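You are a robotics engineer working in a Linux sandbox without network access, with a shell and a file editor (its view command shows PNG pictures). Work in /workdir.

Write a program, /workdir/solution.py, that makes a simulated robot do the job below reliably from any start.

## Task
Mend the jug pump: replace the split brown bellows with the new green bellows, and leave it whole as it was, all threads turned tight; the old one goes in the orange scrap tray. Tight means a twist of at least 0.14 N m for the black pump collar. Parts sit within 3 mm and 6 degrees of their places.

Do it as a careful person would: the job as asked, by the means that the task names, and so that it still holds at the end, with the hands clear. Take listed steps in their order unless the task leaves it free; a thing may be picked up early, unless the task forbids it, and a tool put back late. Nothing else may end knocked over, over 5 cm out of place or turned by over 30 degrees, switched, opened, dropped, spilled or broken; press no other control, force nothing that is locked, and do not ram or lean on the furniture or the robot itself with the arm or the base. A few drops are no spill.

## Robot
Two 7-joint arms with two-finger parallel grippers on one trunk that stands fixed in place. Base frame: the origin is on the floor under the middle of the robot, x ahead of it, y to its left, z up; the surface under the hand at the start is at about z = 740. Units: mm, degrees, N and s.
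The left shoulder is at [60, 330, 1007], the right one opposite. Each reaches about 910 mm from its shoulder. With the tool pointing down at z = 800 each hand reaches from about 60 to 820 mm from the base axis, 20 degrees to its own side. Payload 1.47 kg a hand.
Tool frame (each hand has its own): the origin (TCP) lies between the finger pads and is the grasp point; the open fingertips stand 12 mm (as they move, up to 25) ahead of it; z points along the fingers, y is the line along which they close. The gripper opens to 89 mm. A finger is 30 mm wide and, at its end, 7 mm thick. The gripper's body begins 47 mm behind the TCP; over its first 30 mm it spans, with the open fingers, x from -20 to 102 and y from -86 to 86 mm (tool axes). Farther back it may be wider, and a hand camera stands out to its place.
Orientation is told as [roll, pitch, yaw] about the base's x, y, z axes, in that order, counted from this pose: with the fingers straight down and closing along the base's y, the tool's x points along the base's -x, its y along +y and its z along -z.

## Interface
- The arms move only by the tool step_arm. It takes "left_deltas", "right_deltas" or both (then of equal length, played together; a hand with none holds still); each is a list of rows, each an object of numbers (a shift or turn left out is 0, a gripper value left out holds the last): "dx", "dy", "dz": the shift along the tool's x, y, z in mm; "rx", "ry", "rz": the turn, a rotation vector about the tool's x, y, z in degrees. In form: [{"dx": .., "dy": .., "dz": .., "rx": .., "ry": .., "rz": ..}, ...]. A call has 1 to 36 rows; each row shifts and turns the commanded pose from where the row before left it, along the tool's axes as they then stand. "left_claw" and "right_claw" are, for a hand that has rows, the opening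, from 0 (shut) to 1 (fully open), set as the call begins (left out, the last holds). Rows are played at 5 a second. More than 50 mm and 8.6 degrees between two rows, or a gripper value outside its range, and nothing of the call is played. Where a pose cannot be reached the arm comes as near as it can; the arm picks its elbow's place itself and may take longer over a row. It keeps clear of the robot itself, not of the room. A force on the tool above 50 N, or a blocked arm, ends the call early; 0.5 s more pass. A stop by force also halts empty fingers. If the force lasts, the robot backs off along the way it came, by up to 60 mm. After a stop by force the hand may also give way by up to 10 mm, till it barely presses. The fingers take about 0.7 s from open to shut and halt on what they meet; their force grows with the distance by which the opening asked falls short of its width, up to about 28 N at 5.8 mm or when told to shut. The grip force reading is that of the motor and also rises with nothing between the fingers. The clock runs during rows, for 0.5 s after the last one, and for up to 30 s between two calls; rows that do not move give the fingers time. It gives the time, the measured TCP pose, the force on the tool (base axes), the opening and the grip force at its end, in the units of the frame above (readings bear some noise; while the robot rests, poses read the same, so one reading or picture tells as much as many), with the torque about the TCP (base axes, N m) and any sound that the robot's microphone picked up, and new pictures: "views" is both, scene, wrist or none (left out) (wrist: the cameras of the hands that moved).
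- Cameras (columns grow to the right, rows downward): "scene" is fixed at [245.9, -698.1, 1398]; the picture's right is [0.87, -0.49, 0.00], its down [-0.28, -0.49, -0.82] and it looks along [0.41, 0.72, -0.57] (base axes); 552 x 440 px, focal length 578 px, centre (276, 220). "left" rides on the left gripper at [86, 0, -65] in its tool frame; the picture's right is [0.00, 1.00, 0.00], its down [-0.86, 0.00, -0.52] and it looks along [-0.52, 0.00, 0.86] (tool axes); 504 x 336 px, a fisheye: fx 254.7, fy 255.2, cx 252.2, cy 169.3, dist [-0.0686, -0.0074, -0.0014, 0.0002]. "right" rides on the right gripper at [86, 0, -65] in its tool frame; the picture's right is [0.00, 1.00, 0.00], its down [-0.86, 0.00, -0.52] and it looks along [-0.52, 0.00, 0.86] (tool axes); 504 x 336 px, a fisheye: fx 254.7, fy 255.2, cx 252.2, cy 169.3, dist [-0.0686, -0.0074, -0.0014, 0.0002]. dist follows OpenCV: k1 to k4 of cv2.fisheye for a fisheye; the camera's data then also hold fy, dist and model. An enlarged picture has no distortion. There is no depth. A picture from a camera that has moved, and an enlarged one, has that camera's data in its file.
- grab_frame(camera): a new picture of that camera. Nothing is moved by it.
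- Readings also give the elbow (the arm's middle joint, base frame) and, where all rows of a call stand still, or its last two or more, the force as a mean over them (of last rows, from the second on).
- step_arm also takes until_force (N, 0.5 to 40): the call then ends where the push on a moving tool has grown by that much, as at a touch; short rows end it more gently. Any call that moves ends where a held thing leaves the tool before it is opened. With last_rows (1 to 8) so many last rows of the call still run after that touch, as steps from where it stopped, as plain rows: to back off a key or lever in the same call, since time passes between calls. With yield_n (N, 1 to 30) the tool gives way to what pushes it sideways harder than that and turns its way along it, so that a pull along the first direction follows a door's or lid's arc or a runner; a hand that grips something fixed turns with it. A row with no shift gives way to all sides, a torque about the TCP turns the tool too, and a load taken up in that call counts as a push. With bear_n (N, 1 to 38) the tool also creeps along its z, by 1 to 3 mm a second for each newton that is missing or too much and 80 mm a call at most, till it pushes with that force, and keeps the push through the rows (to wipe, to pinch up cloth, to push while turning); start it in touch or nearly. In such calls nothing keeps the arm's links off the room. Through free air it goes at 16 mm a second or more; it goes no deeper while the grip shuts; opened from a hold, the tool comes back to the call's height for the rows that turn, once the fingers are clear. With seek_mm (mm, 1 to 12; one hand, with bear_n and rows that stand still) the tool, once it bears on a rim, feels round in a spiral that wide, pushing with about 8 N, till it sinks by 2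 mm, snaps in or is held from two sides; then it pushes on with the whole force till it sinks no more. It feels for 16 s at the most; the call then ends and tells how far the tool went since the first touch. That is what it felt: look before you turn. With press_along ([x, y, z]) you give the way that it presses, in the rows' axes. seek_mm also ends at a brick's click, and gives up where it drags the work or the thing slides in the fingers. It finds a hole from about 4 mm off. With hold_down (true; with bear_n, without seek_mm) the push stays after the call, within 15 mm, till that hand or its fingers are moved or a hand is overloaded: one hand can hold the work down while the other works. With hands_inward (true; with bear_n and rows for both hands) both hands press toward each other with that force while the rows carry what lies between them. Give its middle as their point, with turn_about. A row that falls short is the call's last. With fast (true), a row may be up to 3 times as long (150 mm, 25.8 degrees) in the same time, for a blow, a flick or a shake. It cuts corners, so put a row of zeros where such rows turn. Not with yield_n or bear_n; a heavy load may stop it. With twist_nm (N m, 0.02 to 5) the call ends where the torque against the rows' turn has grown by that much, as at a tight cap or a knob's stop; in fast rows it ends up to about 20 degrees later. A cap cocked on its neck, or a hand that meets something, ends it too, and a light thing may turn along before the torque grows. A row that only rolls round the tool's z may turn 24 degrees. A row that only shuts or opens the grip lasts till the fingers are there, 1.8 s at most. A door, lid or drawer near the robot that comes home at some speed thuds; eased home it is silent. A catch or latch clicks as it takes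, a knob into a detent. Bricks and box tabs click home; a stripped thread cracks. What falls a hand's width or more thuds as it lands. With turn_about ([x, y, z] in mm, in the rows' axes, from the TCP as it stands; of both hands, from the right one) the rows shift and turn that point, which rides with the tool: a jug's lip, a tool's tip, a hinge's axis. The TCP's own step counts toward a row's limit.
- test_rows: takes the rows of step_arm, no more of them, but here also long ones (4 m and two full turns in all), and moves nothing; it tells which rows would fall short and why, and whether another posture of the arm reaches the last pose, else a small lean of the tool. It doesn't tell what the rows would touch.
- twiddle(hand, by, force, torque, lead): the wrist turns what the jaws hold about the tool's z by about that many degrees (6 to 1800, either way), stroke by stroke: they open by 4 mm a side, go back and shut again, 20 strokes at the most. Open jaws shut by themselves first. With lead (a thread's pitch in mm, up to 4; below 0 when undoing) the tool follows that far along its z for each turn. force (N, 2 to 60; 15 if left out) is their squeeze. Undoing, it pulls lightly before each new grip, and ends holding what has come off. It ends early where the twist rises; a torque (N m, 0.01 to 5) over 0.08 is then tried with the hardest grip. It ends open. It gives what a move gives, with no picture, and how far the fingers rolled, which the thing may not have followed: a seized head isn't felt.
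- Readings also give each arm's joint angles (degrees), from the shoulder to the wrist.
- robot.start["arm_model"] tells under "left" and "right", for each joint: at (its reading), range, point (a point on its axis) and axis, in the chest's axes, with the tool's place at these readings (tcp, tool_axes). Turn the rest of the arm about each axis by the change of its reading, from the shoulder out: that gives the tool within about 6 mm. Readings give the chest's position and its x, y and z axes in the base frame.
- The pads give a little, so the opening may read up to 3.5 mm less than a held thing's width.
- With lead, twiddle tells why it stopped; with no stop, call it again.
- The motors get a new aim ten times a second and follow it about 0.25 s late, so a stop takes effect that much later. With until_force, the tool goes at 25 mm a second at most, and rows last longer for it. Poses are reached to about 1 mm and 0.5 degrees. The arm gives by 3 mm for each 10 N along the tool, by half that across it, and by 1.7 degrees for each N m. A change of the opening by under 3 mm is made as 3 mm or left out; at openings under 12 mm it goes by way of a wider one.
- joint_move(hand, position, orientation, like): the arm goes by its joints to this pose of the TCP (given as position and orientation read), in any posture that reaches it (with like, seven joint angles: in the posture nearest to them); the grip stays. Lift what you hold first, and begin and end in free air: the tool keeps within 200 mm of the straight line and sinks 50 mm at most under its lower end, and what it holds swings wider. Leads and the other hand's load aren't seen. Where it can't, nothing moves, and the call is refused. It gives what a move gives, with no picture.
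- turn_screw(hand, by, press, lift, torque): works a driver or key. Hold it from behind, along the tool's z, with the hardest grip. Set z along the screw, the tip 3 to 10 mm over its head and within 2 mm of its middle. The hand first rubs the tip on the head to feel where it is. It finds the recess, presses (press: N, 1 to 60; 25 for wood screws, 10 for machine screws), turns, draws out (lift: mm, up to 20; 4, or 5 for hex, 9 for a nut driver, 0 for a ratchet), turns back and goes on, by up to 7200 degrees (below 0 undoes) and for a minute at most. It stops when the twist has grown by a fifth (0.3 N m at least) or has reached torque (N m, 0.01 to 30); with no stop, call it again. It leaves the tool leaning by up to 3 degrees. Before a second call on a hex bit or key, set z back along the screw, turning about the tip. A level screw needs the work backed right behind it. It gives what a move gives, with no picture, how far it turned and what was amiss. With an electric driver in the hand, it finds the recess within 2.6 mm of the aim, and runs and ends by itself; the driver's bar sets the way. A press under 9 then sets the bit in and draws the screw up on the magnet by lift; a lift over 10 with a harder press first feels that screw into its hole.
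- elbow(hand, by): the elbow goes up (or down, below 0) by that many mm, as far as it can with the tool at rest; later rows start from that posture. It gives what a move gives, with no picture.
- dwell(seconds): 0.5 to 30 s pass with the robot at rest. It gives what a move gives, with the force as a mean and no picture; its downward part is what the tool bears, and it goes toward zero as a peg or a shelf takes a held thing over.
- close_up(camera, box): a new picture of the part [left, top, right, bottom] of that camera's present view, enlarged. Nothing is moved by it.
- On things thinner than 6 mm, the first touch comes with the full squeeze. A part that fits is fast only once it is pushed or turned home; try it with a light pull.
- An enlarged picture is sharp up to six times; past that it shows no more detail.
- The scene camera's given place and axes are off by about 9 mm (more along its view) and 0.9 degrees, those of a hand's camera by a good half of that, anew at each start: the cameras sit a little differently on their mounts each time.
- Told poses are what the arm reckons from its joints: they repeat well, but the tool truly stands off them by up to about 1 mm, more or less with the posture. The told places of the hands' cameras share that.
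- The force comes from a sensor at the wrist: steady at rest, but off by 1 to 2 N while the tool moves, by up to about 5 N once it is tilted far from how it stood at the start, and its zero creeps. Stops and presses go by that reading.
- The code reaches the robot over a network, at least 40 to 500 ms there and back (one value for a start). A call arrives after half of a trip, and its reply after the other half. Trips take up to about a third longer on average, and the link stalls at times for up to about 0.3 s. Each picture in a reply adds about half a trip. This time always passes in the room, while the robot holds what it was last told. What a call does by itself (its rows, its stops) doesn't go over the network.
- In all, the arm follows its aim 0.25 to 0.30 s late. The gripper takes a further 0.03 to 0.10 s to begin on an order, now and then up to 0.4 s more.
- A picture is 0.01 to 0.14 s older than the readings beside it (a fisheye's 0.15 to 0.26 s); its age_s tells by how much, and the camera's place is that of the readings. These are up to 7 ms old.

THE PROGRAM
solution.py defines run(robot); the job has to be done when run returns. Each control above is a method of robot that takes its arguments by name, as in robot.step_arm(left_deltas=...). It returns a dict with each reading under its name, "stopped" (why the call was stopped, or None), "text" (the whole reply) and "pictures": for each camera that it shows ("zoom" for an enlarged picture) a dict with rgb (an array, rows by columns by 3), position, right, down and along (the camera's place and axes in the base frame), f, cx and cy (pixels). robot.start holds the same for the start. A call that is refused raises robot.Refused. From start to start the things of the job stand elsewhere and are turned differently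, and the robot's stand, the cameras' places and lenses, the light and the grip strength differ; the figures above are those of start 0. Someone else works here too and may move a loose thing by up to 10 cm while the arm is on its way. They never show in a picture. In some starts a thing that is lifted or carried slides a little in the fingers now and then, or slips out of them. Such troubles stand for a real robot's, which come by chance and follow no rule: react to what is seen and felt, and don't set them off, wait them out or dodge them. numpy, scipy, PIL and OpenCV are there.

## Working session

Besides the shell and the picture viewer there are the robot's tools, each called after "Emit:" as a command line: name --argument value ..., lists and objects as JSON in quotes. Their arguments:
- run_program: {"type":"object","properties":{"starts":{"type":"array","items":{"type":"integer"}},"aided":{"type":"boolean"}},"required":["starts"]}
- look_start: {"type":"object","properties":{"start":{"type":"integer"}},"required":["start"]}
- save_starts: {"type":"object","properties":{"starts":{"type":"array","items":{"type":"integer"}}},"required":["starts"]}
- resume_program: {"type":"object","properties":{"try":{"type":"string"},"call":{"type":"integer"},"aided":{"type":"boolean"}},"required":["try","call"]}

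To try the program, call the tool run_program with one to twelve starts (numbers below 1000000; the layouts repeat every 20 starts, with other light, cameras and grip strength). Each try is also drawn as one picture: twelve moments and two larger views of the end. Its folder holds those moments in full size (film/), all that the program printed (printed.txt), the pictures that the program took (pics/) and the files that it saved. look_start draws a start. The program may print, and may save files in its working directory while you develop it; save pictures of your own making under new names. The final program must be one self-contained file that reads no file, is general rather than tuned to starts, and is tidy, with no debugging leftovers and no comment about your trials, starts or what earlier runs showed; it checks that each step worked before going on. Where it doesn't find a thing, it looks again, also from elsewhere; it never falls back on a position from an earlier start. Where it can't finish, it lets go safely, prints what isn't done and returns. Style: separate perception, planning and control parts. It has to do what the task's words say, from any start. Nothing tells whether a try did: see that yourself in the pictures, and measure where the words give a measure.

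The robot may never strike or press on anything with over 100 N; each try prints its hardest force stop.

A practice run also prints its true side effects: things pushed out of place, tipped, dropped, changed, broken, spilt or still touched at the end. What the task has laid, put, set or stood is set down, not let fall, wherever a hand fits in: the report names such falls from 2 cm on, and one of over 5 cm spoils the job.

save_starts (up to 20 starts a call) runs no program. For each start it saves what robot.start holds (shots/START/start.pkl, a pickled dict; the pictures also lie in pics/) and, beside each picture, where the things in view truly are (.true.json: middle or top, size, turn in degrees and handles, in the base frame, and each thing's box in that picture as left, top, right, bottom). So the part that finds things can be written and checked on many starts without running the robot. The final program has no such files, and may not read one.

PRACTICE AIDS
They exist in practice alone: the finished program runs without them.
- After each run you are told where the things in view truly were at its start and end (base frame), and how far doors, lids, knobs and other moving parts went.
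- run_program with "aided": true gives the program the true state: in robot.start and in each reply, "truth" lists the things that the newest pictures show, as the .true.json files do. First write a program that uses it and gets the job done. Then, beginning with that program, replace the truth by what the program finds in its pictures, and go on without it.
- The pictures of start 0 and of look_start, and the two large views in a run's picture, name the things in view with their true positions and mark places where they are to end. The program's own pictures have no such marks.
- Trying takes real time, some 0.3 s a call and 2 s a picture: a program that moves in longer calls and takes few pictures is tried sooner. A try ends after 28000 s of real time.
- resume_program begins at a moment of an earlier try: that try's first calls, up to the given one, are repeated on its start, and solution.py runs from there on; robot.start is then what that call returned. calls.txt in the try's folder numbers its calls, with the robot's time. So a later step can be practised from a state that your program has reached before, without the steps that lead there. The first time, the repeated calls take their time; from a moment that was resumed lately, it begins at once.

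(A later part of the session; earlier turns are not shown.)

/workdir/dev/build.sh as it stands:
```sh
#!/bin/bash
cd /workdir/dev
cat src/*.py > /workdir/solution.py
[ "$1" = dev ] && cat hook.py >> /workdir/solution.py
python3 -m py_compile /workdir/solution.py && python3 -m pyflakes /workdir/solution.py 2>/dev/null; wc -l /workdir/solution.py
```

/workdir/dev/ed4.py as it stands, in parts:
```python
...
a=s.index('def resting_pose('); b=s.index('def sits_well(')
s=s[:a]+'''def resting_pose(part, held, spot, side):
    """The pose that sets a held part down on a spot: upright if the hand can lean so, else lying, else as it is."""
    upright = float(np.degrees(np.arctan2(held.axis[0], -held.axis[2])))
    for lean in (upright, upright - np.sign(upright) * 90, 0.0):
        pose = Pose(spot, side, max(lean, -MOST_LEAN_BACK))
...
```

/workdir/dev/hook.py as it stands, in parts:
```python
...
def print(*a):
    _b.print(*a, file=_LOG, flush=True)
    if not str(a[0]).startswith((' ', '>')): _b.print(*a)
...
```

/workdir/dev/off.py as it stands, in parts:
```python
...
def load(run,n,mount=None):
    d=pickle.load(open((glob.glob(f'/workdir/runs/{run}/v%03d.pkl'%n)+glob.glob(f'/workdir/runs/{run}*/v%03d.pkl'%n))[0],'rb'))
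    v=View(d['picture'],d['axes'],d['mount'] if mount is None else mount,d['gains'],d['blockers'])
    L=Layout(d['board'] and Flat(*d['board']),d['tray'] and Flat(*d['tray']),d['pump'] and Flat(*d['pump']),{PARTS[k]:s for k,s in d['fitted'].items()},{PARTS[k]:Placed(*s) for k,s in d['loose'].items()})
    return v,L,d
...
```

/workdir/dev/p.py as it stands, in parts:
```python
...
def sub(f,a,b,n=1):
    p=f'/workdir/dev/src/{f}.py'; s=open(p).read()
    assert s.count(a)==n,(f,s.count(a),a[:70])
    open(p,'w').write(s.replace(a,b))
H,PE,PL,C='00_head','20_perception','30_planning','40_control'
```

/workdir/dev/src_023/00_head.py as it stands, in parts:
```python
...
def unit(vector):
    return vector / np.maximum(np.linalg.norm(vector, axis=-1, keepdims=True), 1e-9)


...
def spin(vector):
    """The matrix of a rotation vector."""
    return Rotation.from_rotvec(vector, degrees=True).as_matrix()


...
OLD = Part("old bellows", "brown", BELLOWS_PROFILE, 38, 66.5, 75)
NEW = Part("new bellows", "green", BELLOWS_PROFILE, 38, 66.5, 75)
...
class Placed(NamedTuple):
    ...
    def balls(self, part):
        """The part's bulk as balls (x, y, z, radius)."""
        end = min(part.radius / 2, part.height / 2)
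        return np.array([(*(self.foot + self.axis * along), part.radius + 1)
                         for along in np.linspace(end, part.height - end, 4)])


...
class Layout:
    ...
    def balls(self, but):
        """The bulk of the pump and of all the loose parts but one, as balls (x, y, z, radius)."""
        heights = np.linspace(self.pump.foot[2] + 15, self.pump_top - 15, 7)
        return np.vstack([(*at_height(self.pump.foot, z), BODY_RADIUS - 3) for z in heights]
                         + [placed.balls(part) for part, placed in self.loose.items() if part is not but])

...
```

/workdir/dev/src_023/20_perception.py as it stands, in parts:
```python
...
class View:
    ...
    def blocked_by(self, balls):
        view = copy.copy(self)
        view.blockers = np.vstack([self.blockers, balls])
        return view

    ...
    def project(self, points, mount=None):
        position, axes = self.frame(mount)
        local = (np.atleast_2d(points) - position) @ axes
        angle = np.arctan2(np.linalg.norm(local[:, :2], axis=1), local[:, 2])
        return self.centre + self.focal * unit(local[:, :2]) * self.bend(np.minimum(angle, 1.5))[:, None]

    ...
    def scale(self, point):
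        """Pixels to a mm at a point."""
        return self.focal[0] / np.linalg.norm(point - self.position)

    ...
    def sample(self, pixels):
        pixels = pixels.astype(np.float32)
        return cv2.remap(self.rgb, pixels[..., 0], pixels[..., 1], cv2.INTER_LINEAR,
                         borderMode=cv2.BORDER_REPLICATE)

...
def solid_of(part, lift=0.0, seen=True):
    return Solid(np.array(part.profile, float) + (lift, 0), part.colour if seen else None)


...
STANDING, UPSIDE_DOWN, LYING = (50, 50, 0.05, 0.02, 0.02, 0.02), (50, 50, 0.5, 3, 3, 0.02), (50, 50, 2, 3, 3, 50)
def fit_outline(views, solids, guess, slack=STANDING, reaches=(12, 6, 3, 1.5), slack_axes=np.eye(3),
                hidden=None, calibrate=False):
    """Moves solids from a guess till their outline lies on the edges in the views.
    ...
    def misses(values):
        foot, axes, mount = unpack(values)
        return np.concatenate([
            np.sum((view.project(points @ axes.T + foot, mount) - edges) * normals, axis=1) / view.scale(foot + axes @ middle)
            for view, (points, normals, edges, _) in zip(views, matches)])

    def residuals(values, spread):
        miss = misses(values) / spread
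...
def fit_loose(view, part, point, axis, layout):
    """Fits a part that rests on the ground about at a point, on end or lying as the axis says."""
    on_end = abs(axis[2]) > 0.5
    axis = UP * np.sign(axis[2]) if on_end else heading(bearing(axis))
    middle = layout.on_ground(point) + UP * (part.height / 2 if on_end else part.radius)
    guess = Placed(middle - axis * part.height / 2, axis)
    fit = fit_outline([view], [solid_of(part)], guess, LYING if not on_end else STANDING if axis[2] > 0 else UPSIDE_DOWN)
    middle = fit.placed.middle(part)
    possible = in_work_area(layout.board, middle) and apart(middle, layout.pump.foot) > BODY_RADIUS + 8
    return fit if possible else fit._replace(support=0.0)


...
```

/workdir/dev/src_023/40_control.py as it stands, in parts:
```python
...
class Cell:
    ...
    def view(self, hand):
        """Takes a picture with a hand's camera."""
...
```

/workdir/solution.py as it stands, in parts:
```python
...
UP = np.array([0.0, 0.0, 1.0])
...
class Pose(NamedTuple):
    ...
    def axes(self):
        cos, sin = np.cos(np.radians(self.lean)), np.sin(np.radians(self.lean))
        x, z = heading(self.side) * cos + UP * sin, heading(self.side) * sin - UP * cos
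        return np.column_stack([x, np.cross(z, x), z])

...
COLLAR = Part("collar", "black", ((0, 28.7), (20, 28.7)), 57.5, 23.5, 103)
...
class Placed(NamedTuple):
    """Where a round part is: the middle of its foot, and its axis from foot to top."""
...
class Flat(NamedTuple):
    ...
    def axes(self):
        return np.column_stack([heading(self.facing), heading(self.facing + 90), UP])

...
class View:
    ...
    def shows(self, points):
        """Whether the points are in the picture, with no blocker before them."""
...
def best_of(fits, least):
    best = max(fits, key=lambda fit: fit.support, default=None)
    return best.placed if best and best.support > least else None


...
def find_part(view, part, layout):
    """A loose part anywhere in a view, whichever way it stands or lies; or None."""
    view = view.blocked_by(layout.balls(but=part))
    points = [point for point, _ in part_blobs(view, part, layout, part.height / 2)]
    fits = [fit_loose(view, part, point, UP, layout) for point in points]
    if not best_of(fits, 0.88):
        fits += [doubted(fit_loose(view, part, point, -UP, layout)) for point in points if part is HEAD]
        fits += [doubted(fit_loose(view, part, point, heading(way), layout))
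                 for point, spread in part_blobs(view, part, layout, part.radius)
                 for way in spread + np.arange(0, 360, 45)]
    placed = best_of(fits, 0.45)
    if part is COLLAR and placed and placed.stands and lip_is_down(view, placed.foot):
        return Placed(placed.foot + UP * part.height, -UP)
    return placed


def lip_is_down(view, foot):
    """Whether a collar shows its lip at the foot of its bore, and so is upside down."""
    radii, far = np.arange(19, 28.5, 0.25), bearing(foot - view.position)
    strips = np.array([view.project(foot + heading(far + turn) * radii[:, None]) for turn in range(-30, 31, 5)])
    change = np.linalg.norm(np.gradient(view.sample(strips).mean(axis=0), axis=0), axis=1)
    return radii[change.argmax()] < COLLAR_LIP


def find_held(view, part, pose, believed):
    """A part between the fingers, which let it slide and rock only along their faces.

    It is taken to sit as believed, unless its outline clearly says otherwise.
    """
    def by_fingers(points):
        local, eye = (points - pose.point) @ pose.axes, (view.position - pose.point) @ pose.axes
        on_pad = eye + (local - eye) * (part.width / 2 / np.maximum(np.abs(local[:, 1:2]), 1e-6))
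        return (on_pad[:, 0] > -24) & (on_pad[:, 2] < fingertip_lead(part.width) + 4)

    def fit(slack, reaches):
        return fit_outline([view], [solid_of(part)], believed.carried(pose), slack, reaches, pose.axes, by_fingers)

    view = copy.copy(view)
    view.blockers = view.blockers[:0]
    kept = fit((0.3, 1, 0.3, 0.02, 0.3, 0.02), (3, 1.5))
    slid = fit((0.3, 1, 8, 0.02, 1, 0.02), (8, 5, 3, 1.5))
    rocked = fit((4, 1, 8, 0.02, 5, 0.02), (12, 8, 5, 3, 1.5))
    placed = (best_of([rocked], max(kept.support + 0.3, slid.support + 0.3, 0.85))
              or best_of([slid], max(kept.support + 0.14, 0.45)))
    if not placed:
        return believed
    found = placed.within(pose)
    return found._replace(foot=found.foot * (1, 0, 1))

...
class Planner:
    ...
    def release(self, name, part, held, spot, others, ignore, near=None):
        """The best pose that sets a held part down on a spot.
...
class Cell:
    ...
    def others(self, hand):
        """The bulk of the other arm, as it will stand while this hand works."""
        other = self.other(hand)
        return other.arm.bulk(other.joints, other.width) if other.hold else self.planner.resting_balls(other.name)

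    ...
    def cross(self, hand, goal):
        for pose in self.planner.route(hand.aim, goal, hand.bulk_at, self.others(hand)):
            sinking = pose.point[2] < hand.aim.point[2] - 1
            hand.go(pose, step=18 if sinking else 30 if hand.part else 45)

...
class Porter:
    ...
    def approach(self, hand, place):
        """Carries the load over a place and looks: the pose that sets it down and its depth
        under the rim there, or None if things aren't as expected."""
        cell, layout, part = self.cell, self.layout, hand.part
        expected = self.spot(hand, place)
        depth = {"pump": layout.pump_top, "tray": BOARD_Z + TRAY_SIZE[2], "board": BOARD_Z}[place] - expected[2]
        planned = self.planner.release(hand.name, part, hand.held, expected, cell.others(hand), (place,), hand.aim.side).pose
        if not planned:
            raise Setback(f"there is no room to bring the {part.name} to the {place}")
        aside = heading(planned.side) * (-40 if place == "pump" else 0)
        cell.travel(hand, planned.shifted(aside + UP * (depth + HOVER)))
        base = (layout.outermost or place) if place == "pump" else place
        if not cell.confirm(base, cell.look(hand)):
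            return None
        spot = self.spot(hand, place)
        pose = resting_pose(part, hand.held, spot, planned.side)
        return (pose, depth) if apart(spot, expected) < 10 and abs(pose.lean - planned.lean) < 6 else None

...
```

View /workdir/pics/ly.png

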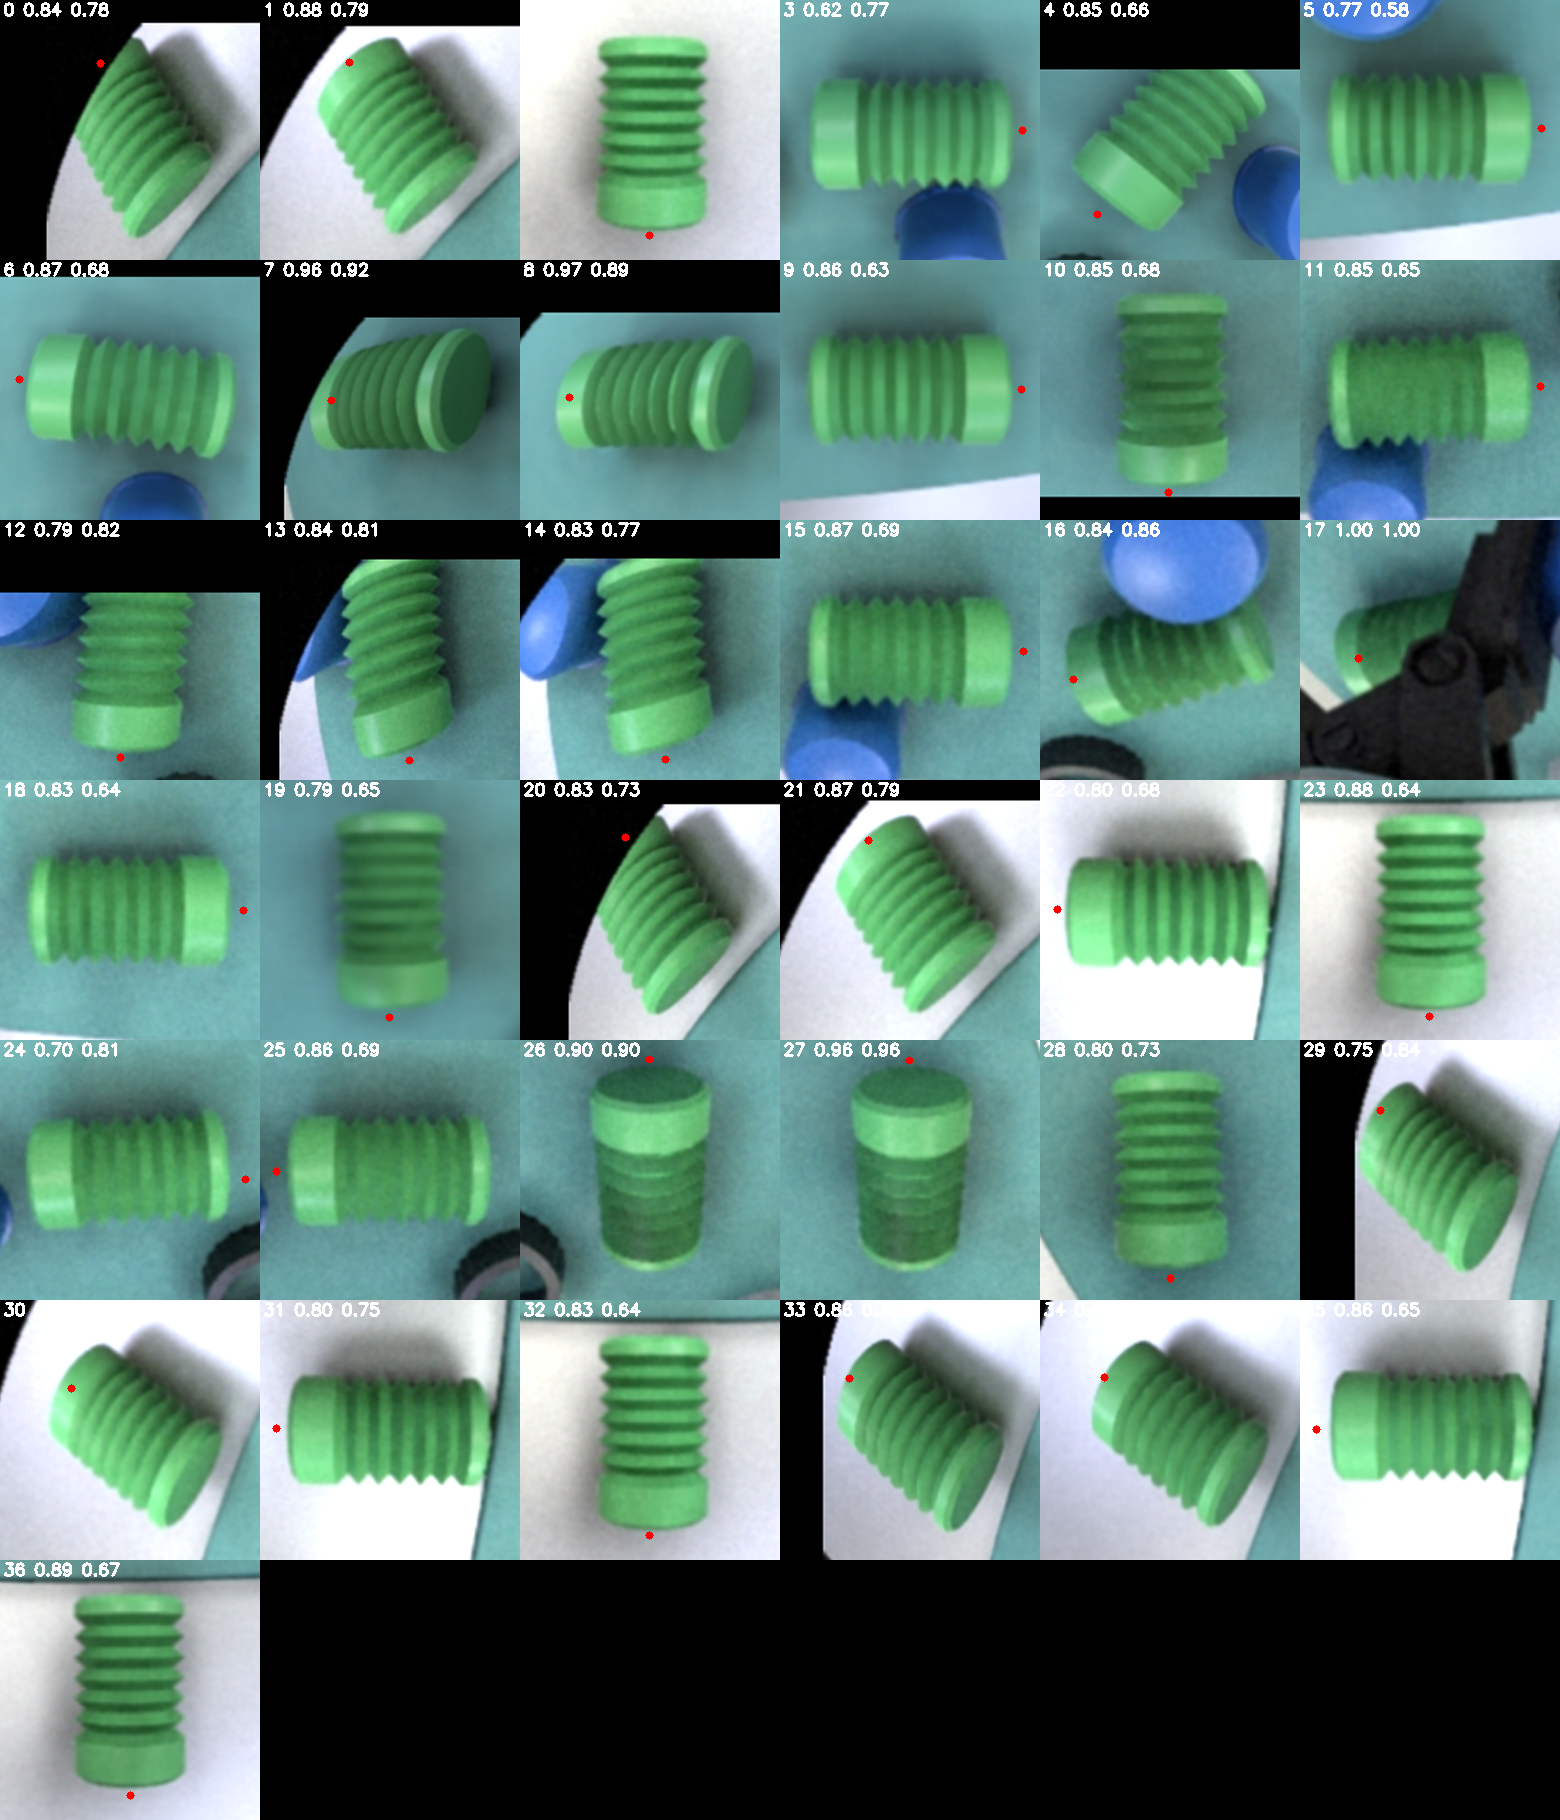

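```bash
cd /workdir/dev; cat > t9.py <<'E'
exec(open('off.py').read())
K={NEW:'new green bellows',OLD:'split brown bellows'}
def cuff(view,part,placed):
    toward=view.position-placed.foot; toward=unit(toward-placed.axis*(toward@placed.axis))
    ring=np.array([spin(placed.axis*t)@toward for t in range(-50,51,10)])*(part.radius-1)
    out=[]
    for hs in (np.arange(6.5,13,0.5),part.height-np.arange(6.5,13,0.5)):
        pts=placed.foot+ring[:,None]+hs[:,None]*placed.axis
        s=view.sample(view.project(pts.reshape(-1,3)).reshape(len(ring),-1,2))[...,1]
        out.append((s.mean(),s.mean(axis=0).min(),s.std(axis=1).mean()))
    return np.array(out)
for i,(run,n,name) in enumerate(pickle.load(open('lying.pkl','rb'))):
    v,L,d=load(run,n); part=NEW
    c=np.array(d['truth'][K[part]]['centre'],float); vb=v.blocked_by(L.balls(part))
    ax=L.loose[part].axis*(-1 if i in (3,24) else 1)
    o=[]
    for s in (1,-1):
        f=fit_loose(vb,part,c,s*ax,L); r=cuff(v,part,f.placed)
        o.append('%.2f mean %.2f min %.2f sd %.2f'%(f.support,*(r[1]/r[0])))
    print(i,'along %4.0f'%((v.position-c)@ax),' | '.join(o))
E
python3 t9.py
```

```text
0 along  -61 0.84 mean 0.34 min 0.22 sd 1.16 | 0.78 mean 2.33 min 3.29 sd 1.07
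1 along  -60 0.88 mean 1.31 min 1.43 sd 0.13 | 0.79 mean 0.80 min 0.72 sd 7.64
2 along  -14 0.81 mean 1.38 min 1.89 sd 0.07 | 0.72 mean 0.72 min 0.53 sd 15.15
3 along    1 0.77 mean 1.35 min 1.53 sd 0.05 | 0.62 mean 0.74 min 0.65 sd 21.68
4 along   16 0.85 mean 1.34 min 1.41 sd 0.11 | 0.66 mean 0.75 min 0.71 sd 9.79
5 along   -6 0.77 mean 1.47 min 1.66 sd 0.12 | 0.58 mean 0.68 min 0.60 sd 8.12
6 along   -5 0.87 mean 1.50 min 1.63 sd 0.06 | 0.68 mean 0.66 min 0.61 sd 16.62
7 along  -81 0.96 mean 1.63 min 1.84 sd 0.24 | 0.92 mean 0.61 min 0.56 sd 3.04
8 along  -79 0.97 mean 1.67 min 1.90 sd 0.10 | 0.89 mean 0.62 min 0.54 sd 8.17
9 along   -6 0.86 mean 1.41 min 1.59 sd 0.06 | 0.63 mean 0.71 min 0.63 sd 17.50
10 along  -20 0.85 mean 1.57 min 1.63 sd 0.70 | 0.68 mean 0.64 min 0.62 sd 1.40
11 along  -14 0.85 mean 1.44 min 1.45 sd 0.68 | 0.65 mean 0.69 min 0.69 sd 1.50
12 along   -7 0.79 mean 1.32 min 1.32 sd 1.10 | 0.82 mean 0.75 min 0.75 sd 1.00
13 along    2 0.84 mean 1.26 min 1.48 sd 0.19 | 0.81 mean 0.83 min 0.67 sd 8.47
14 along   -1 0.83 mean 1.42 min 1.58 sd 0.16 | 0.77 mean 0.77 min 0.63 sd 16.17
15 along   -0 0.87 mean 1.45 min 1.54 sd 0.27 | 0.69 mean 0.69 min 0.65 sd 3.80
16 along  -60 0.84 mean 1.37 min 1.41 sd 0.32 | 0.86 mean 0.77 min 0.74 sd 3.51
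17 along -134 1.00 mean 3.50 min 3.84 sd 1.37 | 1.00 mean 0.28 min 0.25 sd 0.80
18 along   -1 0.83 mean 1.48 min 1.60 sd 0.19 | 0.64 mean 0.67 min 0.62 sd 5.23
19 along   -8 0.79 mean 1.40 min 1.56 sd 0.33 | 0.65 mean 0.71 min 0.64 sd 3.09
20 along  -57 0.83 mean 0.24 min 0.14 sd 0.94 | 0.73 mean 3.64 min 5.92 sd 1.45
21 along  -56 0.87 mean 1.32 min 1.45 sd 0.10 | 0.79 mean 0.80 min 0.71 sd 6.65
22 along   -3 0.80 mean 1.43 min 1.65 sd 0.08 | 0.68 mean 0.70 min 0.60 sd 11.95
23 along  -11 0.88 mean 1.39 min 1.80 sd 0.07 | 0.64 mean 0.72 min 0.56 sd 13.91
24 along  -21 0.81 mean 1.37 min 1.47 sd 0.20 | 0.70 mean 0.72 min 0.68 sd 5.27
25 along    3 0.86 mean 1.41 min 1.48 sd 0.25 | 0.69 mean 0.70 min 0.66 sd 4.02
26 along   84 0.90 mean 1.90 min 1.93 sd 0.76 | 0.90 mean 0.53 min 0.57 sd 0.37
27 along   89 0.96 mean 1.82 min 1.83 sd 0.93 | 0.96 mean 0.56 min 0.61 sd 0.34
28 along    3 0.80 mean 1.26 min 1.44 sd 0.13 | 0.73 mean 0.79 min 0.69 sd 7.36
29 along  -76 0.75 mean 1.33 min 1.48 sd 0.14 | 0.84 mean 0.73 min 0.68 sd 6.27
30 along -101 0.87 mean 1.32 min 1.42 sd 0.16 | 0.85 mean 0.76 min 0.70 sd 5.53
31 along   -0 0.80 mean 1.48 min 1.65 sd 0.11 | 0.75 mean 0.67 min 0.60 sd 8.57
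32 along  -14 0.83 mean 1.38 min 1.78 sd 0.08 | 0.64 mean 0.72 min 0.56 sd 11.94
33 along  -68 0.86 mean 1.41 min 1.57 sd 0.12 | 0.78 mean 0.74 min 0.66 sd 7.81
34 along  -73 0.89 mean 1.42 min 1.51 sd 0.18 | 0.86 mean 0.73 min 0.67 sd 7.39
35 along   -0 0.86 mean 1.49 min 1.61 sd 0.15 | 0.65 mean 0.67 min 0.62 sd 6.65
36 along  -12 0.89 mean 1.28 min 1.67 sd 0.05 | 0.67 mean 0.78 min 0.60 sd 20.92
```

```bash
cd /workdir/dev; cat p.py; cat > ed5.py <<'E'
from p import *
sub(PE,'''    placed = best_of(fits, 0.45)
    if part is COLLAR and placed and placed.stands and lip_is_down(view, placed.foot):
        return Placed(placed.foot + UP * part.height, -UP)
    return placed
''','''    placed = best_of(fits, 0.45)
    if placed and part is COLLAR and placed.stands and lip_is_down(view, placed.foot):
        return Placed(placed.foot + UP * part.height, -UP)
    if placed and part in (OLD, NEW) and placed.lies and cuff_is_at_foot(view, part, placed):
        return Placed(placed.foot + placed.axis * part.height, -placed.axis)
    return placed
''')
sub(PE,'''def find_held(''','''def cuff_is_at_foot(view, part, placed):
    """Whether a lying bellows shows its smooth cuff, which is brighter than its folds, at the wrong end."""
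    toward = unit(np.cross(placed.axis, np.cross(view.position - placed.foot, placed.axis)))
    arc = spin(np.arange(-50, 51, 10)[:, None] * placed.axis) @ toward * (part.radius - 1)
    depths = np.arange(6.5, 13, 0.5)
    zones = [(placed.foot + arc[:, None] + heights[:, None] * placed.axis).reshape(-1, 3)
             for heights in (depths, part.height - depths)]
    at_foot, at_top = (view.sample(view.project(zone)[None]).max(axis=2).mean() for zone in zones)
    return at_foot > 1.1 * at_top and view.shows(np.vstack(zones)).all()


def find_held(''')
E
python3 ed5.py; cat > t10.py <<'E'
exec(open('off.py').read())
K={NEW:'new green bellows',OLD:'split brown bellows'}
for i,(run,n,name) in enumerate(pickle.load(open('lying.pkl','rb'))):
    v,L,d=load(run,n); part=NEW
    ax=L.loose[part].axis*(-1 if i in (3,24) else 1)
    p=find_part(v,part,L)
    vb=v.blocked_by(L.balls(part)); c=np.array(d['truth'][K[part]]['centre'],float)
    print(i, None if p is None else '%.2f'%(p.axis@ax), [bool(cuff_is_at_foot(vb,part,fit_loose(vb,part,c,s*ax,L).placed)) for s in (1,-1)], end=' ; ')
E
python3 t10.py; echo; ./build.sh; cat > lint.py <<'E'
import ast,re,collections,sys
src=open('/workdir/solution.py').read(); t=ast.parse(src)
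uses=collections.Counter()
for n in ast.walk(t):
    if isinstance(n,ast.Name) and isinstance(n.ctx,ast.Load): uses[n.id]+=1
    if isinstance(n,ast.Attribute) and isinstance(n.ctx,ast.Load): uses[n.attr]+=1
defs=set()
for n in ast.walk(t):
    if isinstance(n,(ast.FunctionDef,ast.ClassDef)): defs.add(n.name)
    if isinstance(n,ast.Name) and isinstance(n.ctx,ast.Store): defs.add(n.id)
    if isinstance(n,ast.Attribute) and isinstance(n.ctx,ast.Store): defs.add(n.attr)
    if isinstance(n,ast.alias): defs.add(n.asname or n.name)
print('unused',sorted(d for d in defs if not uses[d]))
for f in ast.walk(t):
    if isinstance(f,ast.FunctionDef):
        loads={n.id for n in ast.walk(f) if isinstance(n,ast.Name) and isinstance(n.ctx,ast.Load)}
        st={n.id for n in ast.walk(f) if isinstance(n,ast.Name) and isinstance(n.ctx,ast.Store)}|{a.arg for a in f.args.args}
        u=st-loads-{'_','self'}
        if u: print('  local',f.name,u)
import builtins
alld=defs|{a.arg for f in ast.walk(t) if isinstance(f,ast.arguments) for a in f.args+f.kwonlyargs+[x for x in (f.vararg,f.kwarg) if x]}|{h.name for h in ast.walk(t) if isinstance(h,ast.ExceptHandler)}
print('undefined',{n.id for n in ast.walk(t) if isinstance(n,ast.Name) and n.id not in alld and not hasattr(builtins,n.id)})
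for i,l in enumerate(src.split('\n'),1):
    if len(l)>120: print(i,len(l),l.strip()[:70])
E
python3 lint.py
```

```text
import sys
def sub(f,a,b,n=1):
    p=f'/workdir/dev/src/{f}.py'; s=open(p).read()
    assert s.count(a)==n,(f,s.count(a),a[:70])
    open(p,'w').write(s.replace(a,b))
H,PE,PL,C='00_head','20_perception','30_planning','40_control'
0 1.00 [False, False] ; 1 1.00 [False, True] ; 2 1.00 [False, True] ; 3 1.00 [False, True] ; 4 None [False, False] ; 5 1.00 [False, True] ; 6 1.00 [False, True] ; 7 1.00 [False, False] ; 8 1.00 [False, True] ; 9 1.00 [False, True] ; 10 1.00 [False, True] ; 11 1.00 [False, True] ; 12 None [False, False] ; 13 None [False, False] ; 14 None [False, False] ; 15 1.00 [False, True] ; 16 1.00 [False, False] ; 17 0.97 [False, False] ; 18 1.00 [False, True] ; 19 1.00 [False, True] ; 20 -0.97 [False, False] ; 21 1.00 [False, True] ; 22 1.00 [False, True] ; 23 1.00 [False, True] ; 24 0.98 [False, True] ; 25 1.00 [False, True] ; 26 1.00 [False, True] ; 27 0.99 [False, True] ; 28 1.00 [False, True] ; 29 -0.98 [False, False] ; 30 0.99 [False, True] ; 31 1.00 [False, True] ; 32 1.00 [False, True] ; 33 1.00 [False, True] ; 34 1.00 [False, True] ; 35 1.00 [False, True] ; 36 1.00 [False, True] ; 
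1875 /workdir/solution.py
unused ['_', '__init__']
undefined set()
494 126 np.sum((view.project(points @ axes.T + foot, mount) - edges) * normals
620 121 fit = fit_outline([view], [solid_of(part)], guess, LYING if not on_end
1550 125 planned = self.planner.release(hand.name, part, hand.held, expected, c
```

```bash
cd /workdir/dev; grep -c cuff_is_at_foot src/20_perception.py; cat > ed6.py <<'E'
from p import *
sub(PE,'''        return np.concatenate([
            np.sum((view.project(points @ axes.T + foot, mount) - edges) * normals, axis=1) / view.scale(foot + axes @ middle)
            for view, (points, normals, edges, _) in zip(views, matches)])
''','''        return np.concatenate([
            np.sum((view.project(points @ axes.T + foot, mount) - edges) * normals, axis=1)
            / view.scale(foot + axes @ middle)
            for view, (points, normals, edges, _) in zip(views, matches)])
''')
sub(PE,'''    fit = fit_outline([view], [solid_of(part)], guess, LYING if not on_end else STANDING if axis[2] > 0 else UPSIDE_DOWN)
''','''    slack = LYING if not on_end else STANDING if axis[2] > 0 else UPSIDE_DOWN
    fit = fit_outline([view], [solid_of(part)], guess, slack)
''')
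sub(C,'''        planned = self.planner.release(hand.name, part, hand.held, expected, cell.others(hand), (place,), hand.aim.side).pose
''','''        others = cell.others(hand)
        planned = self.planner.release(hand.name, part, hand.held, expected, others, (place,), hand.aim.side).pose
''')
E
python3 ed6.py && ./build.sh && python3 lint.py; grep -n -i -E "truth|open\(|pickle|debug|print\(" /workdir/solution.py; sed -n 372,398p /workdir/solution.py
```

```text
2
1878 /workdir/solution.py
unused ['_', '__init__']
undefined set()
1857:                print(f"Setback: {setback}.")
1866:            print("The pump is mended, and the old bellows is in the tray.")
1871:            print(f"Stopped, as {reason}. Not done: {'; '.join(self.still_to_do()) or 'the last check'}.")
    colour: str = None

    def rim(self, eye):
        """Points of its outline as seen from the eye, with the outline's tangents and normals."""
        profile = np.vstack([(self.profile[0, 0], 0), self.profile, (self.profile[-1, 0], 0)])
        edges = np.diff(profile, axis=0)
        normals = unit(np.c_[-edges[:, 1], edges[:, 0]])     # as (along the axis, outward)
        around = np.linspace(0, 2 * np.pi, 72, endpoint=False)
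        radial = np.c_[np.cos(around), np.sin(around), np.zeros(len(around))]
        found = []
        for (height, radius), before, after in zip(self.profile, normals, normals[1:]):
            points = radial * radius + UP * height
            sides = [radial * normal[1] + UP * normal[0] for normal in (before, after)]
            faces = [np.sum(side * (eye - points), axis=1) > 0 for side in sides]
            found.append(np.c_[points, np.cross(UP, radial), sides[0] + sides[1]][faces[0] != faces[1]])
        for (height, radius), edge, normal in zip(profile, edges, normals):
            cos = (radius - normal[0] / max(normal[1], 1e-6) * (eye[2] - height)) / max(np.hypot(*eye[:2]), 1e-6)
            if abs(cos) < 1 and edge[0] > 3:
                for sign in (-1, 1):
                    out = heading(bearing(eye) + sign * np.degrees(np.arccos(cos)))
                    run, outward = UP * edge[0] + out * edge[1], out * normal[1] + UP * normal[0]
                    found.append([np.r_[out * radius + UP * height + run * share, unit(run), outward]
                                  for share in np.arange(1.25, edge[0], 2.5) / edge[0]])
        return np.vstack(found)

    def crossed(self, points, eye, reach):
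        """Whether the lines of sight to the points pass through it, within a reach about them."""
```

Emit:
run_program --starts '[104,112,113,114,115,116,117,118,119,120,121,122]' --aided false

```text
start 104: the program ran to its end; ended at 655 s after 369 calls; force stops 0; side effects: none; picture: runs/024_start104/film.png
truly, at the start (base frame, mm): white pump body middle [497.0, 52.0, 805.0], turned -125.0 degrees; new green bellows middle [518.0, 280.0, 759.0], turned 3.0 degrees; blue pump head middle [473.0, 68.0, 883.0], turned -125.0 degrees; black pump collar middle [473.0, 68.0, 861.0], turned -125.0 degrees; orange scrap tray top [535.0, -130.0, 752.0], turned -86.0 degrees; orange scrap tray middle [535.0, -130.0, 763.0], turned -86.0 degrees; teal drying board middle [496.0, 18.0, 744.0], turned -86.0 degrees
truly, at the end (base frame, mm): white pump body middle [495.0, 49.0, 805.0], turned -126.0 degrees; blue pump head middle [471.0, 66.0, 883.0], turned -85.0 degrees; black pump collar middle [471.0, 66.0, 861.0], turned -107.0 degrees; split brown bellows middle [532.0, -130.0, 784.0], turned -157.0 degrees; orange scrap tray top [535.0, -130.0, 752.0], turned -86.0 degrees; orange scrap tray middle [535.0, -130.0, 763.0], turned -86.0 degrees
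The pump is mended, and the old bellows is in the tray.

start 112: the program ran to its end; ended at 526 s after 333 calls; force stops 0; side effects: none; picture: runs/024_start112/film.png
truly, at the start (base frame, mm): white pump body middle [396.0, 178.0, 805.0], turned -38.0 degrees; new green bellows middle [561.0, 148.0, 780.0], turned 83.0 degrees; blue pump head middle [378.0, 155.0, 883.0], turned -38.0 degrees; black pump collar middle [378.0, 155.0, 861.0], turned -38.0 degrees; orange scrap tray top [479.0, -8.0, 752.0], turned -91.0 degrees; orange scrap tray middle [479.0, -8.0, 763.0], turned -91.0 degrees; teal drying board middle [452.0, 143.0, 744.0], turned -91.0 degrees; jug pump leaflet middle [751.0, 129.0, 873.0], turned -100.0 degrees
truly, at the end (base frame, mm): white pump body middle [395.0, 180.0, 805.0], turned -38.0 degrees; blue pump head middle [377.0, 157.0, 883.0], turned -38.0 degrees; black pump collar middle [377.0, 157.0, 861.0], turned -34.0 degrees; split brown bellows middle [477.0, -6.0, 784.0], turned -68.0 degrees; orange scrap tray top [479.0, -7.0, 752.0], turned -91.0 degrees; teal drying board middle [452.0, 143.0, 744.0], turned -91.0 degrees
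The pump is mended, and the old bellows is in the tray.

start 113: the program ran to its end; ended at 582 s after 335 calls; force stops 0; side effects: none; picture: runs/024_start113/film.png
truly, at the start (base frame, mm): white pump body middle [459.0, 152.0, 805.0], turned -86.0 degrees; new green bellows middle [474.0, -53.0, 780.0], turned 73.0 degrees; blue pump head middle [430.0, 150.0, 883.0], turned -86.0 degrees; black pump collar middle [430.0, 150.0, 861.0], turned -86.0 degrees; orange scrap tray top [577.0, 9.0, 752.0], turned -95.0 degrees; teal drying board middle [505.0, -11.0, 744.0], turned -90.0 degrees; orange scrap tray middle [577.0, 9.0, 763.0], turned -95.0 degrees
truly, at the end (base frame, mm): white pump body middle [457.0, 153.0, 805.0], turned -86.0 degrees; blue pump head middle [428.0, 151.0, 883.0], turned -106.0 degrees; black pump collar middle [428.0, 151.0, 861.0], turned 61.0 degrees; split brown bellows middle [575.0, 9.0, 784.0], turned -132.0 degrees; orange scrap tray top [577.0, 9.0, 752.0], turned -95.0 degrees
The pump is mended, and the old bellows is in the tray.

start 114: the program ran to its end; ended at 638 s after 344 calls; force stops 0; side effects: none; picture: runs/024_start114/film.png
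truly, at the start (base frame, mm): white pump body middle [436.0, 130.0, 805.0], turned -78.0 degrees; new green bellows middle [471.0, 292.0, 780.0], turned -75.0 degrees; blue pump head middle [408.0, 124.0, 883.0], turned -78.0 degrees; black pump collar middle [408.0, 124.0, 861.0], turned -78.0 degrees; orange scrap tray top [461.0, -45.0, 752.0], turned -93.0 degrees; orange scrap tray middle [461.0, -45.0, 763.0], turned -93.0 degrees; jug pump leaflet middle [773.0, -3.0, 873.0], turned -73.0 degrees; teal drying board middle [438.0, 106.0, 744.0], turned -93.0 degrees
truly, at the end (base frame, mm): white pump body middle [435.0, 128.0, 805.0], turned -79.0 degrees; blue pump head middle [407.0, 122.0, 883.0], turned -79.0 degrees; black pump collar middle [407.0, 123.0, 861.0], turned 22.0 degrees; split brown bellows middle [459.0, -44.0, 784.0], turned -111.0 degrees; orange scrap tray top [461.0, -45.0, 752.0], turned -93.0 degrees; teal drying board middle [439.0, 106.0, 744.0], turned -93.0 degrees
The pump is mended, and the old bellows is in the tray.

start 115: the program ran to its end; ended at 564 s after 338 calls; force stops 0; side effects: none; picture: runs/024_start115/film.png
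truly, at the start (base frame, mm): white pump body middle [332.0, 77.0, 805.0], turned -59.0 degrees; new green bellows middle [386.0, 254.0, 780.0], turned 11.0 degrees; blue pump head middle [307.0, 62.0, 883.0], turned -59.0 degrees; black pump collar middle [307.0, 62.0, 861.0], turned -59.0 degrees; orange scrap tray top [389.0, -107.0, 752.0], turned -92.0 degrees; orange scrap tray middle [389.0, -107.0, 763.0], turned -92.0 degrees; teal drying board middle [364.0, 44.0, 744.0], turned -92.0 degrees; jug pump leaflet middle [678.0, -50.0, 873.0], turned -106.0 degrees
truly, at the end (base frame, mm): white pump body middle [331.0, 76.0, 805.0], turned -58.0 degrees; blue pump head middle [306.0, 60.0, 883.0], turned 42.0 degrees; black pump collar middle [306.0, 61.0, 861.0], turned -172.0 degrees; split brown bellows middle [387.0, -106.0, 784.0], turned -84.0 degrees; orange scrap tray top [389.0, -107.0, 752.0], turned -92.0 degrees; orange scrap tray middle [389.0, -107.0, 763.0], turned -92.0 degrees
The pump is mended, and the old bellows is in the tray.

start 116: the program ran to its end; ended at 606 s after 338 calls; force stops 0; side effects: none; picture: runs/024_start116/film.png
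truly, at the start (base frame, mm): white pump body middle [369.0, 29.0, 805.0], turned -69.0 degrees; new green bellows middle [327.0, 124.0, 780.0], turned -69.0 degrees; blue pump head middle [341.0, 19.0, 883.0], turned -69.0 degrees; black pump collar middle [341.0, 19.0, 861.0], turned -69.0 degrees; orange scrap tray top [422.0, -139.0, 752.0], turned -86.0 degrees; orange scrap tray middle [422.0, -139.0, 763.0], turned -86.0 degrees; teal drying board middle [383.0, 8.0, 744.0], turned -86.0 degrees; jug pump leaflet middle [701.0, 29.0, 873.0], turned -88.0 degrees
truly, at the end (base frame, mm): white pump body middle [369.0, 29.0, 805.0], turned -70.0 degrees; blue pump head middle [342.0, 18.0, 883.0], turned -49.0 degrees; black pump collar middle [342.0, 18.0, 861.0], turned -83.0 degrees; split brown bellows middle [421.0, -139.0, 784.0], turned -74.0 degrees; orange scrap tray top [423.0, -139.0, 752.0], turned -86.0 degrees; orange scrap tray middle [423.0, -139.0, 763.0], turned -86.0 degrees
The pump is mended, and the old bellows is in the tray.

start 117: the program ran to its end; ended at 607 s after 340 calls; force stops 0; side effects: none; picture: runs/024_start117/film.png
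truly, at the start (base frame, mm): white pump body middle [406.0, 104.0, 805.0], turned -99.0 degrees; new green bellows middle [521.0, 149.0, 780.0], turned 177.0 degrees; blue pump head middle [378.0, 108.0, 883.0], turned -99.0 degrees; black pump collar middle [378.0, 108.0, 861.0], turned -99.0 degrees; orange scrap tray top [488.0, -34.0, 752.0], turned -90.0 degrees; orange scrap tray middle [488.0, -34.0, 763.0], turned -90.0 degrees; teal drying board middle [457.0, 116.0, 744.0], turned -90.0 degrees
truly, at the end (base frame, mm): white pump body middle [406.0, 108.0, 805.0], turned -97.0 degrees; blue pump head middle [378.0, 112.0, 883.0], turned -97.0 degrees; black pump collar middle [378.0, 112.0, 861.0], turned -10.0 degrees; split brown bellows middle [485.0, -34.0, 784.0], turned -124.0 degrees; orange scrap tray top [488.0, -34.0, 752.0], turned -90.0 degrees; teal drying board middle [457.0, 116.0, 744.0], turned -90.0 degrees
The pump is mended, and the old bellows is in the tray.

start 118: the program ran to its end; ended at 769 s after 377 calls; force stops 0; side effects: none; picture: runs/024_start118/film.png
truly, at the start (base frame, mm): white pump body middle [381.0, -104.0, 805.0], turned -43.0 degrees; new green bellows middle [477.0, 119.0, 780.0], turned -33.0 degrees; blue pump head middle [361.0, -126.0, 883.0], turned -43.0 degrees; black pump collar middle [361.0, -126.0, 861.0], turned -43.0 degrees; orange scrap tray top [428.0, -244.0, 752.0], turned -86.0 degrees; orange scrap tray middle [428.0, -244.0, 763.0], turned -86.0 degrees; teal drying board middle [388.0, -96.0, 744.0], turned -86.0 degrees
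truly, at the end (base frame, mm): white pump body middle [380.0, -109.0, 805.0], turned -45.0 degrees; blue pump head middle [360.0, -131.0, 883.0], turned -22.0 degrees; black pump collar middle [360.0, -130.0, 861.0], turned 18.0 degrees; split brown bellows middle [429.0, -245.0, 784.0], turned -41.0 degrees; orange scrap tray top [428.0, -244.0, 752.0], turned -86.0 degrees; orange scrap tray middle [428.0, -244.0, 763.0], turned -86.0 degrees; teal drying board middle [388.0, -96.0, 744.0], turned -86.0 degrees
The pump is mended, and the old bellows is in the tray.

start 119: the program ran to its end; ended at 632 s after 375 calls; force stops 0; side effects: none; picture: runs/024_start119/film.png
truly, at the start (base frame, mm): white pump body middle [440.0, -138.0, 805.0], turned -28.0 degrees; new green bellows middle [598.0, -160.0, 780.0], turned 99.0 degrees; blue pump head middle [427.0, -164.0, 883.0], turned -28.0 degrees; black pump collar middle [427.0, -164.0, 861.0], turned -28.0 degrees; orange scrap tray top [519.0, -294.0, 752.0], turned -86.0 degrees; teal drying board middle [478.0, -147.0, 744.0], turned -86.0 degrees; orange scrap tray middle [519.0, -294.0, 763.0], turned -86.0 degrees
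truly, at the end (base frame, mm): white pump body middle [439.0, -137.0, 805.0], turned -28.0 degrees; blue pump head middle [426.0, -163.0, 883.0], turned -30.0 degrees; black pump collar middle [426.0, -163.0, 861.0], turned 103.0 degrees; split brown bellows middle [519.0, -295.0, 784.0], turned -59.0 degrees; orange scrap tray middle [519.0, -294.0, 763.0], turned -86.0 degrees; teal drying board middle [478.0, -147.0, 744.0], turned -86.0 degrees
The pump is mended, and the old bellows is in the tray.

start 120: the program ran to its end; ended at 643 s after 343 calls; force stops 0; side effects: none; picture: runs/024_start120/film.png
truly, at the start (base frame, mm): white pump body middle [612.0, -68.0, 805.0], turned -97.0 degrees; new green bellows middle [556.0, 45.0, 780.0], turned -101.0 degrees; blue pump head middle [583.0, -64.0, 883.0], turned -97.0 degrees; black pump collar middle [583.0, -64.0, 861.0], turned -97.0 degrees; orange scrap tray top [616.0, -210.0, 752.0], turned -34.0 degrees
truly, at the end (base frame, mm): white pump body middle [611.0, -69.0, 805.0], turned -98.0 degrees; blue pump head middle [582.0, -65.0, 883.0], turned -96.0 degrees; black pump collar middle [582.0, -65.0, 861.0], turned -96.0 degrees; split brown bellows middle [615.0, -211.0, 784.0], turned -132.0 degrees; orange scrap tray top [616.0, -210.0, 752.0], turned -34.0 degrees; orange scrap tray middle [616.0, -210.0, 763.0], turned -34.0 degrees; teal drying board middle [549.0, -137.0, 744.0], turned -89.0 degrees
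The pump is mended, and the old bellows is in the tray.

start 121: the program ran to its end; ended at 675 s after 361 calls; force stops 0; side effects: none; picture: runs/024_start121/film.png
truly, at the start (base frame, mm): white pump body middle [394.0, 43.0, 805.0], turned -101.0 degrees; new green bellows middle [533.0, 187.0, 780.0], turned 48.0 degrees; blue pump head middle [366.0, 48.0, 883.0], turned -101.0 degrees; black pump collar middle [366.0, 48.0, 861.0], turned -101.0 degrees; orange scrap tray top [488.0, -106.0, 752.0], turned -87.0 degrees; orange scrap tray middle [488.0, -106.0, 763.0], turned -87.0 degrees; teal drying board middle [449.0, 42.0, 744.0], turned -87.0 degrees; jug pump leaflet middle [717.0, -34.0, 873.0], turned -90.0 degrees
truly, at the end (base frame, mm): white pump body middle [393.0, 42.0, 805.0], turned -101.0 degrees; blue pump head middle [364.0, 47.0, 883.0], turned -102.0 degrees; black pump collar middle [364.0, 47.0, 861.0], turned -18.0 degrees; split brown bellows middle [485.0, -104.0, 784.0], turned -123.0 degrees; orange scrap tray top [488.0, -106.0, 752.0], turned -87.0 degrees; orange scrap tray middle [488.0, -106.0, 763.0], turned -87.0 degrees
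The pump is mended, and the old bellows is in the tray.

start 122: the program ran to its end; ended at 596 s after 331 calls; force stops 0; side effects: none; picture: runs/024_start122/film.png
truly, at the start (base frame, mm): white pump body middle [438.0, -16.0, 805.0], turned -88.0 degrees; new green bellows middle [475.0, 137.0, 780.0], turned -8.0 degrees; blue pump head middle [409.0, -18.0, 883.0], turned -88.0 degrees; black pump collar middle [409.0, -18.0, 861.0], turned -88.0 degrees; orange scrap tray top [420.0, -214.0, 752.0], turned -93.0 degrees; orange scrap tray middle [420.0, -214.0, 763.0], turned -93.0 degrees; teal drying board middle [399.0, -62.0, 744.0], turned -93.0 degrees
truly, at the end (base frame, mm): white pump body middle [437.0, -19.0, 805.0], turned -88.0 degrees; blue pump head middle [408.0, -20.0, 883.0], turned -92.0 degrees; black pump collar middle [408.0, -20.0, 861.0], turned -103.0 degrees; split brown bellows middle [420.0, -216.0, 784.0], turned -69.0 degrees; orange scrap tray top [421.0, -214.0, 752.0], turned -93.0 degrees; orange scrap tray middle [421.0, -214.0, 763.0], turned -93.0 degrees
Setback: the head slipped out of the fingers.
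The pump is mended, and the old bellows is in the tray.
```

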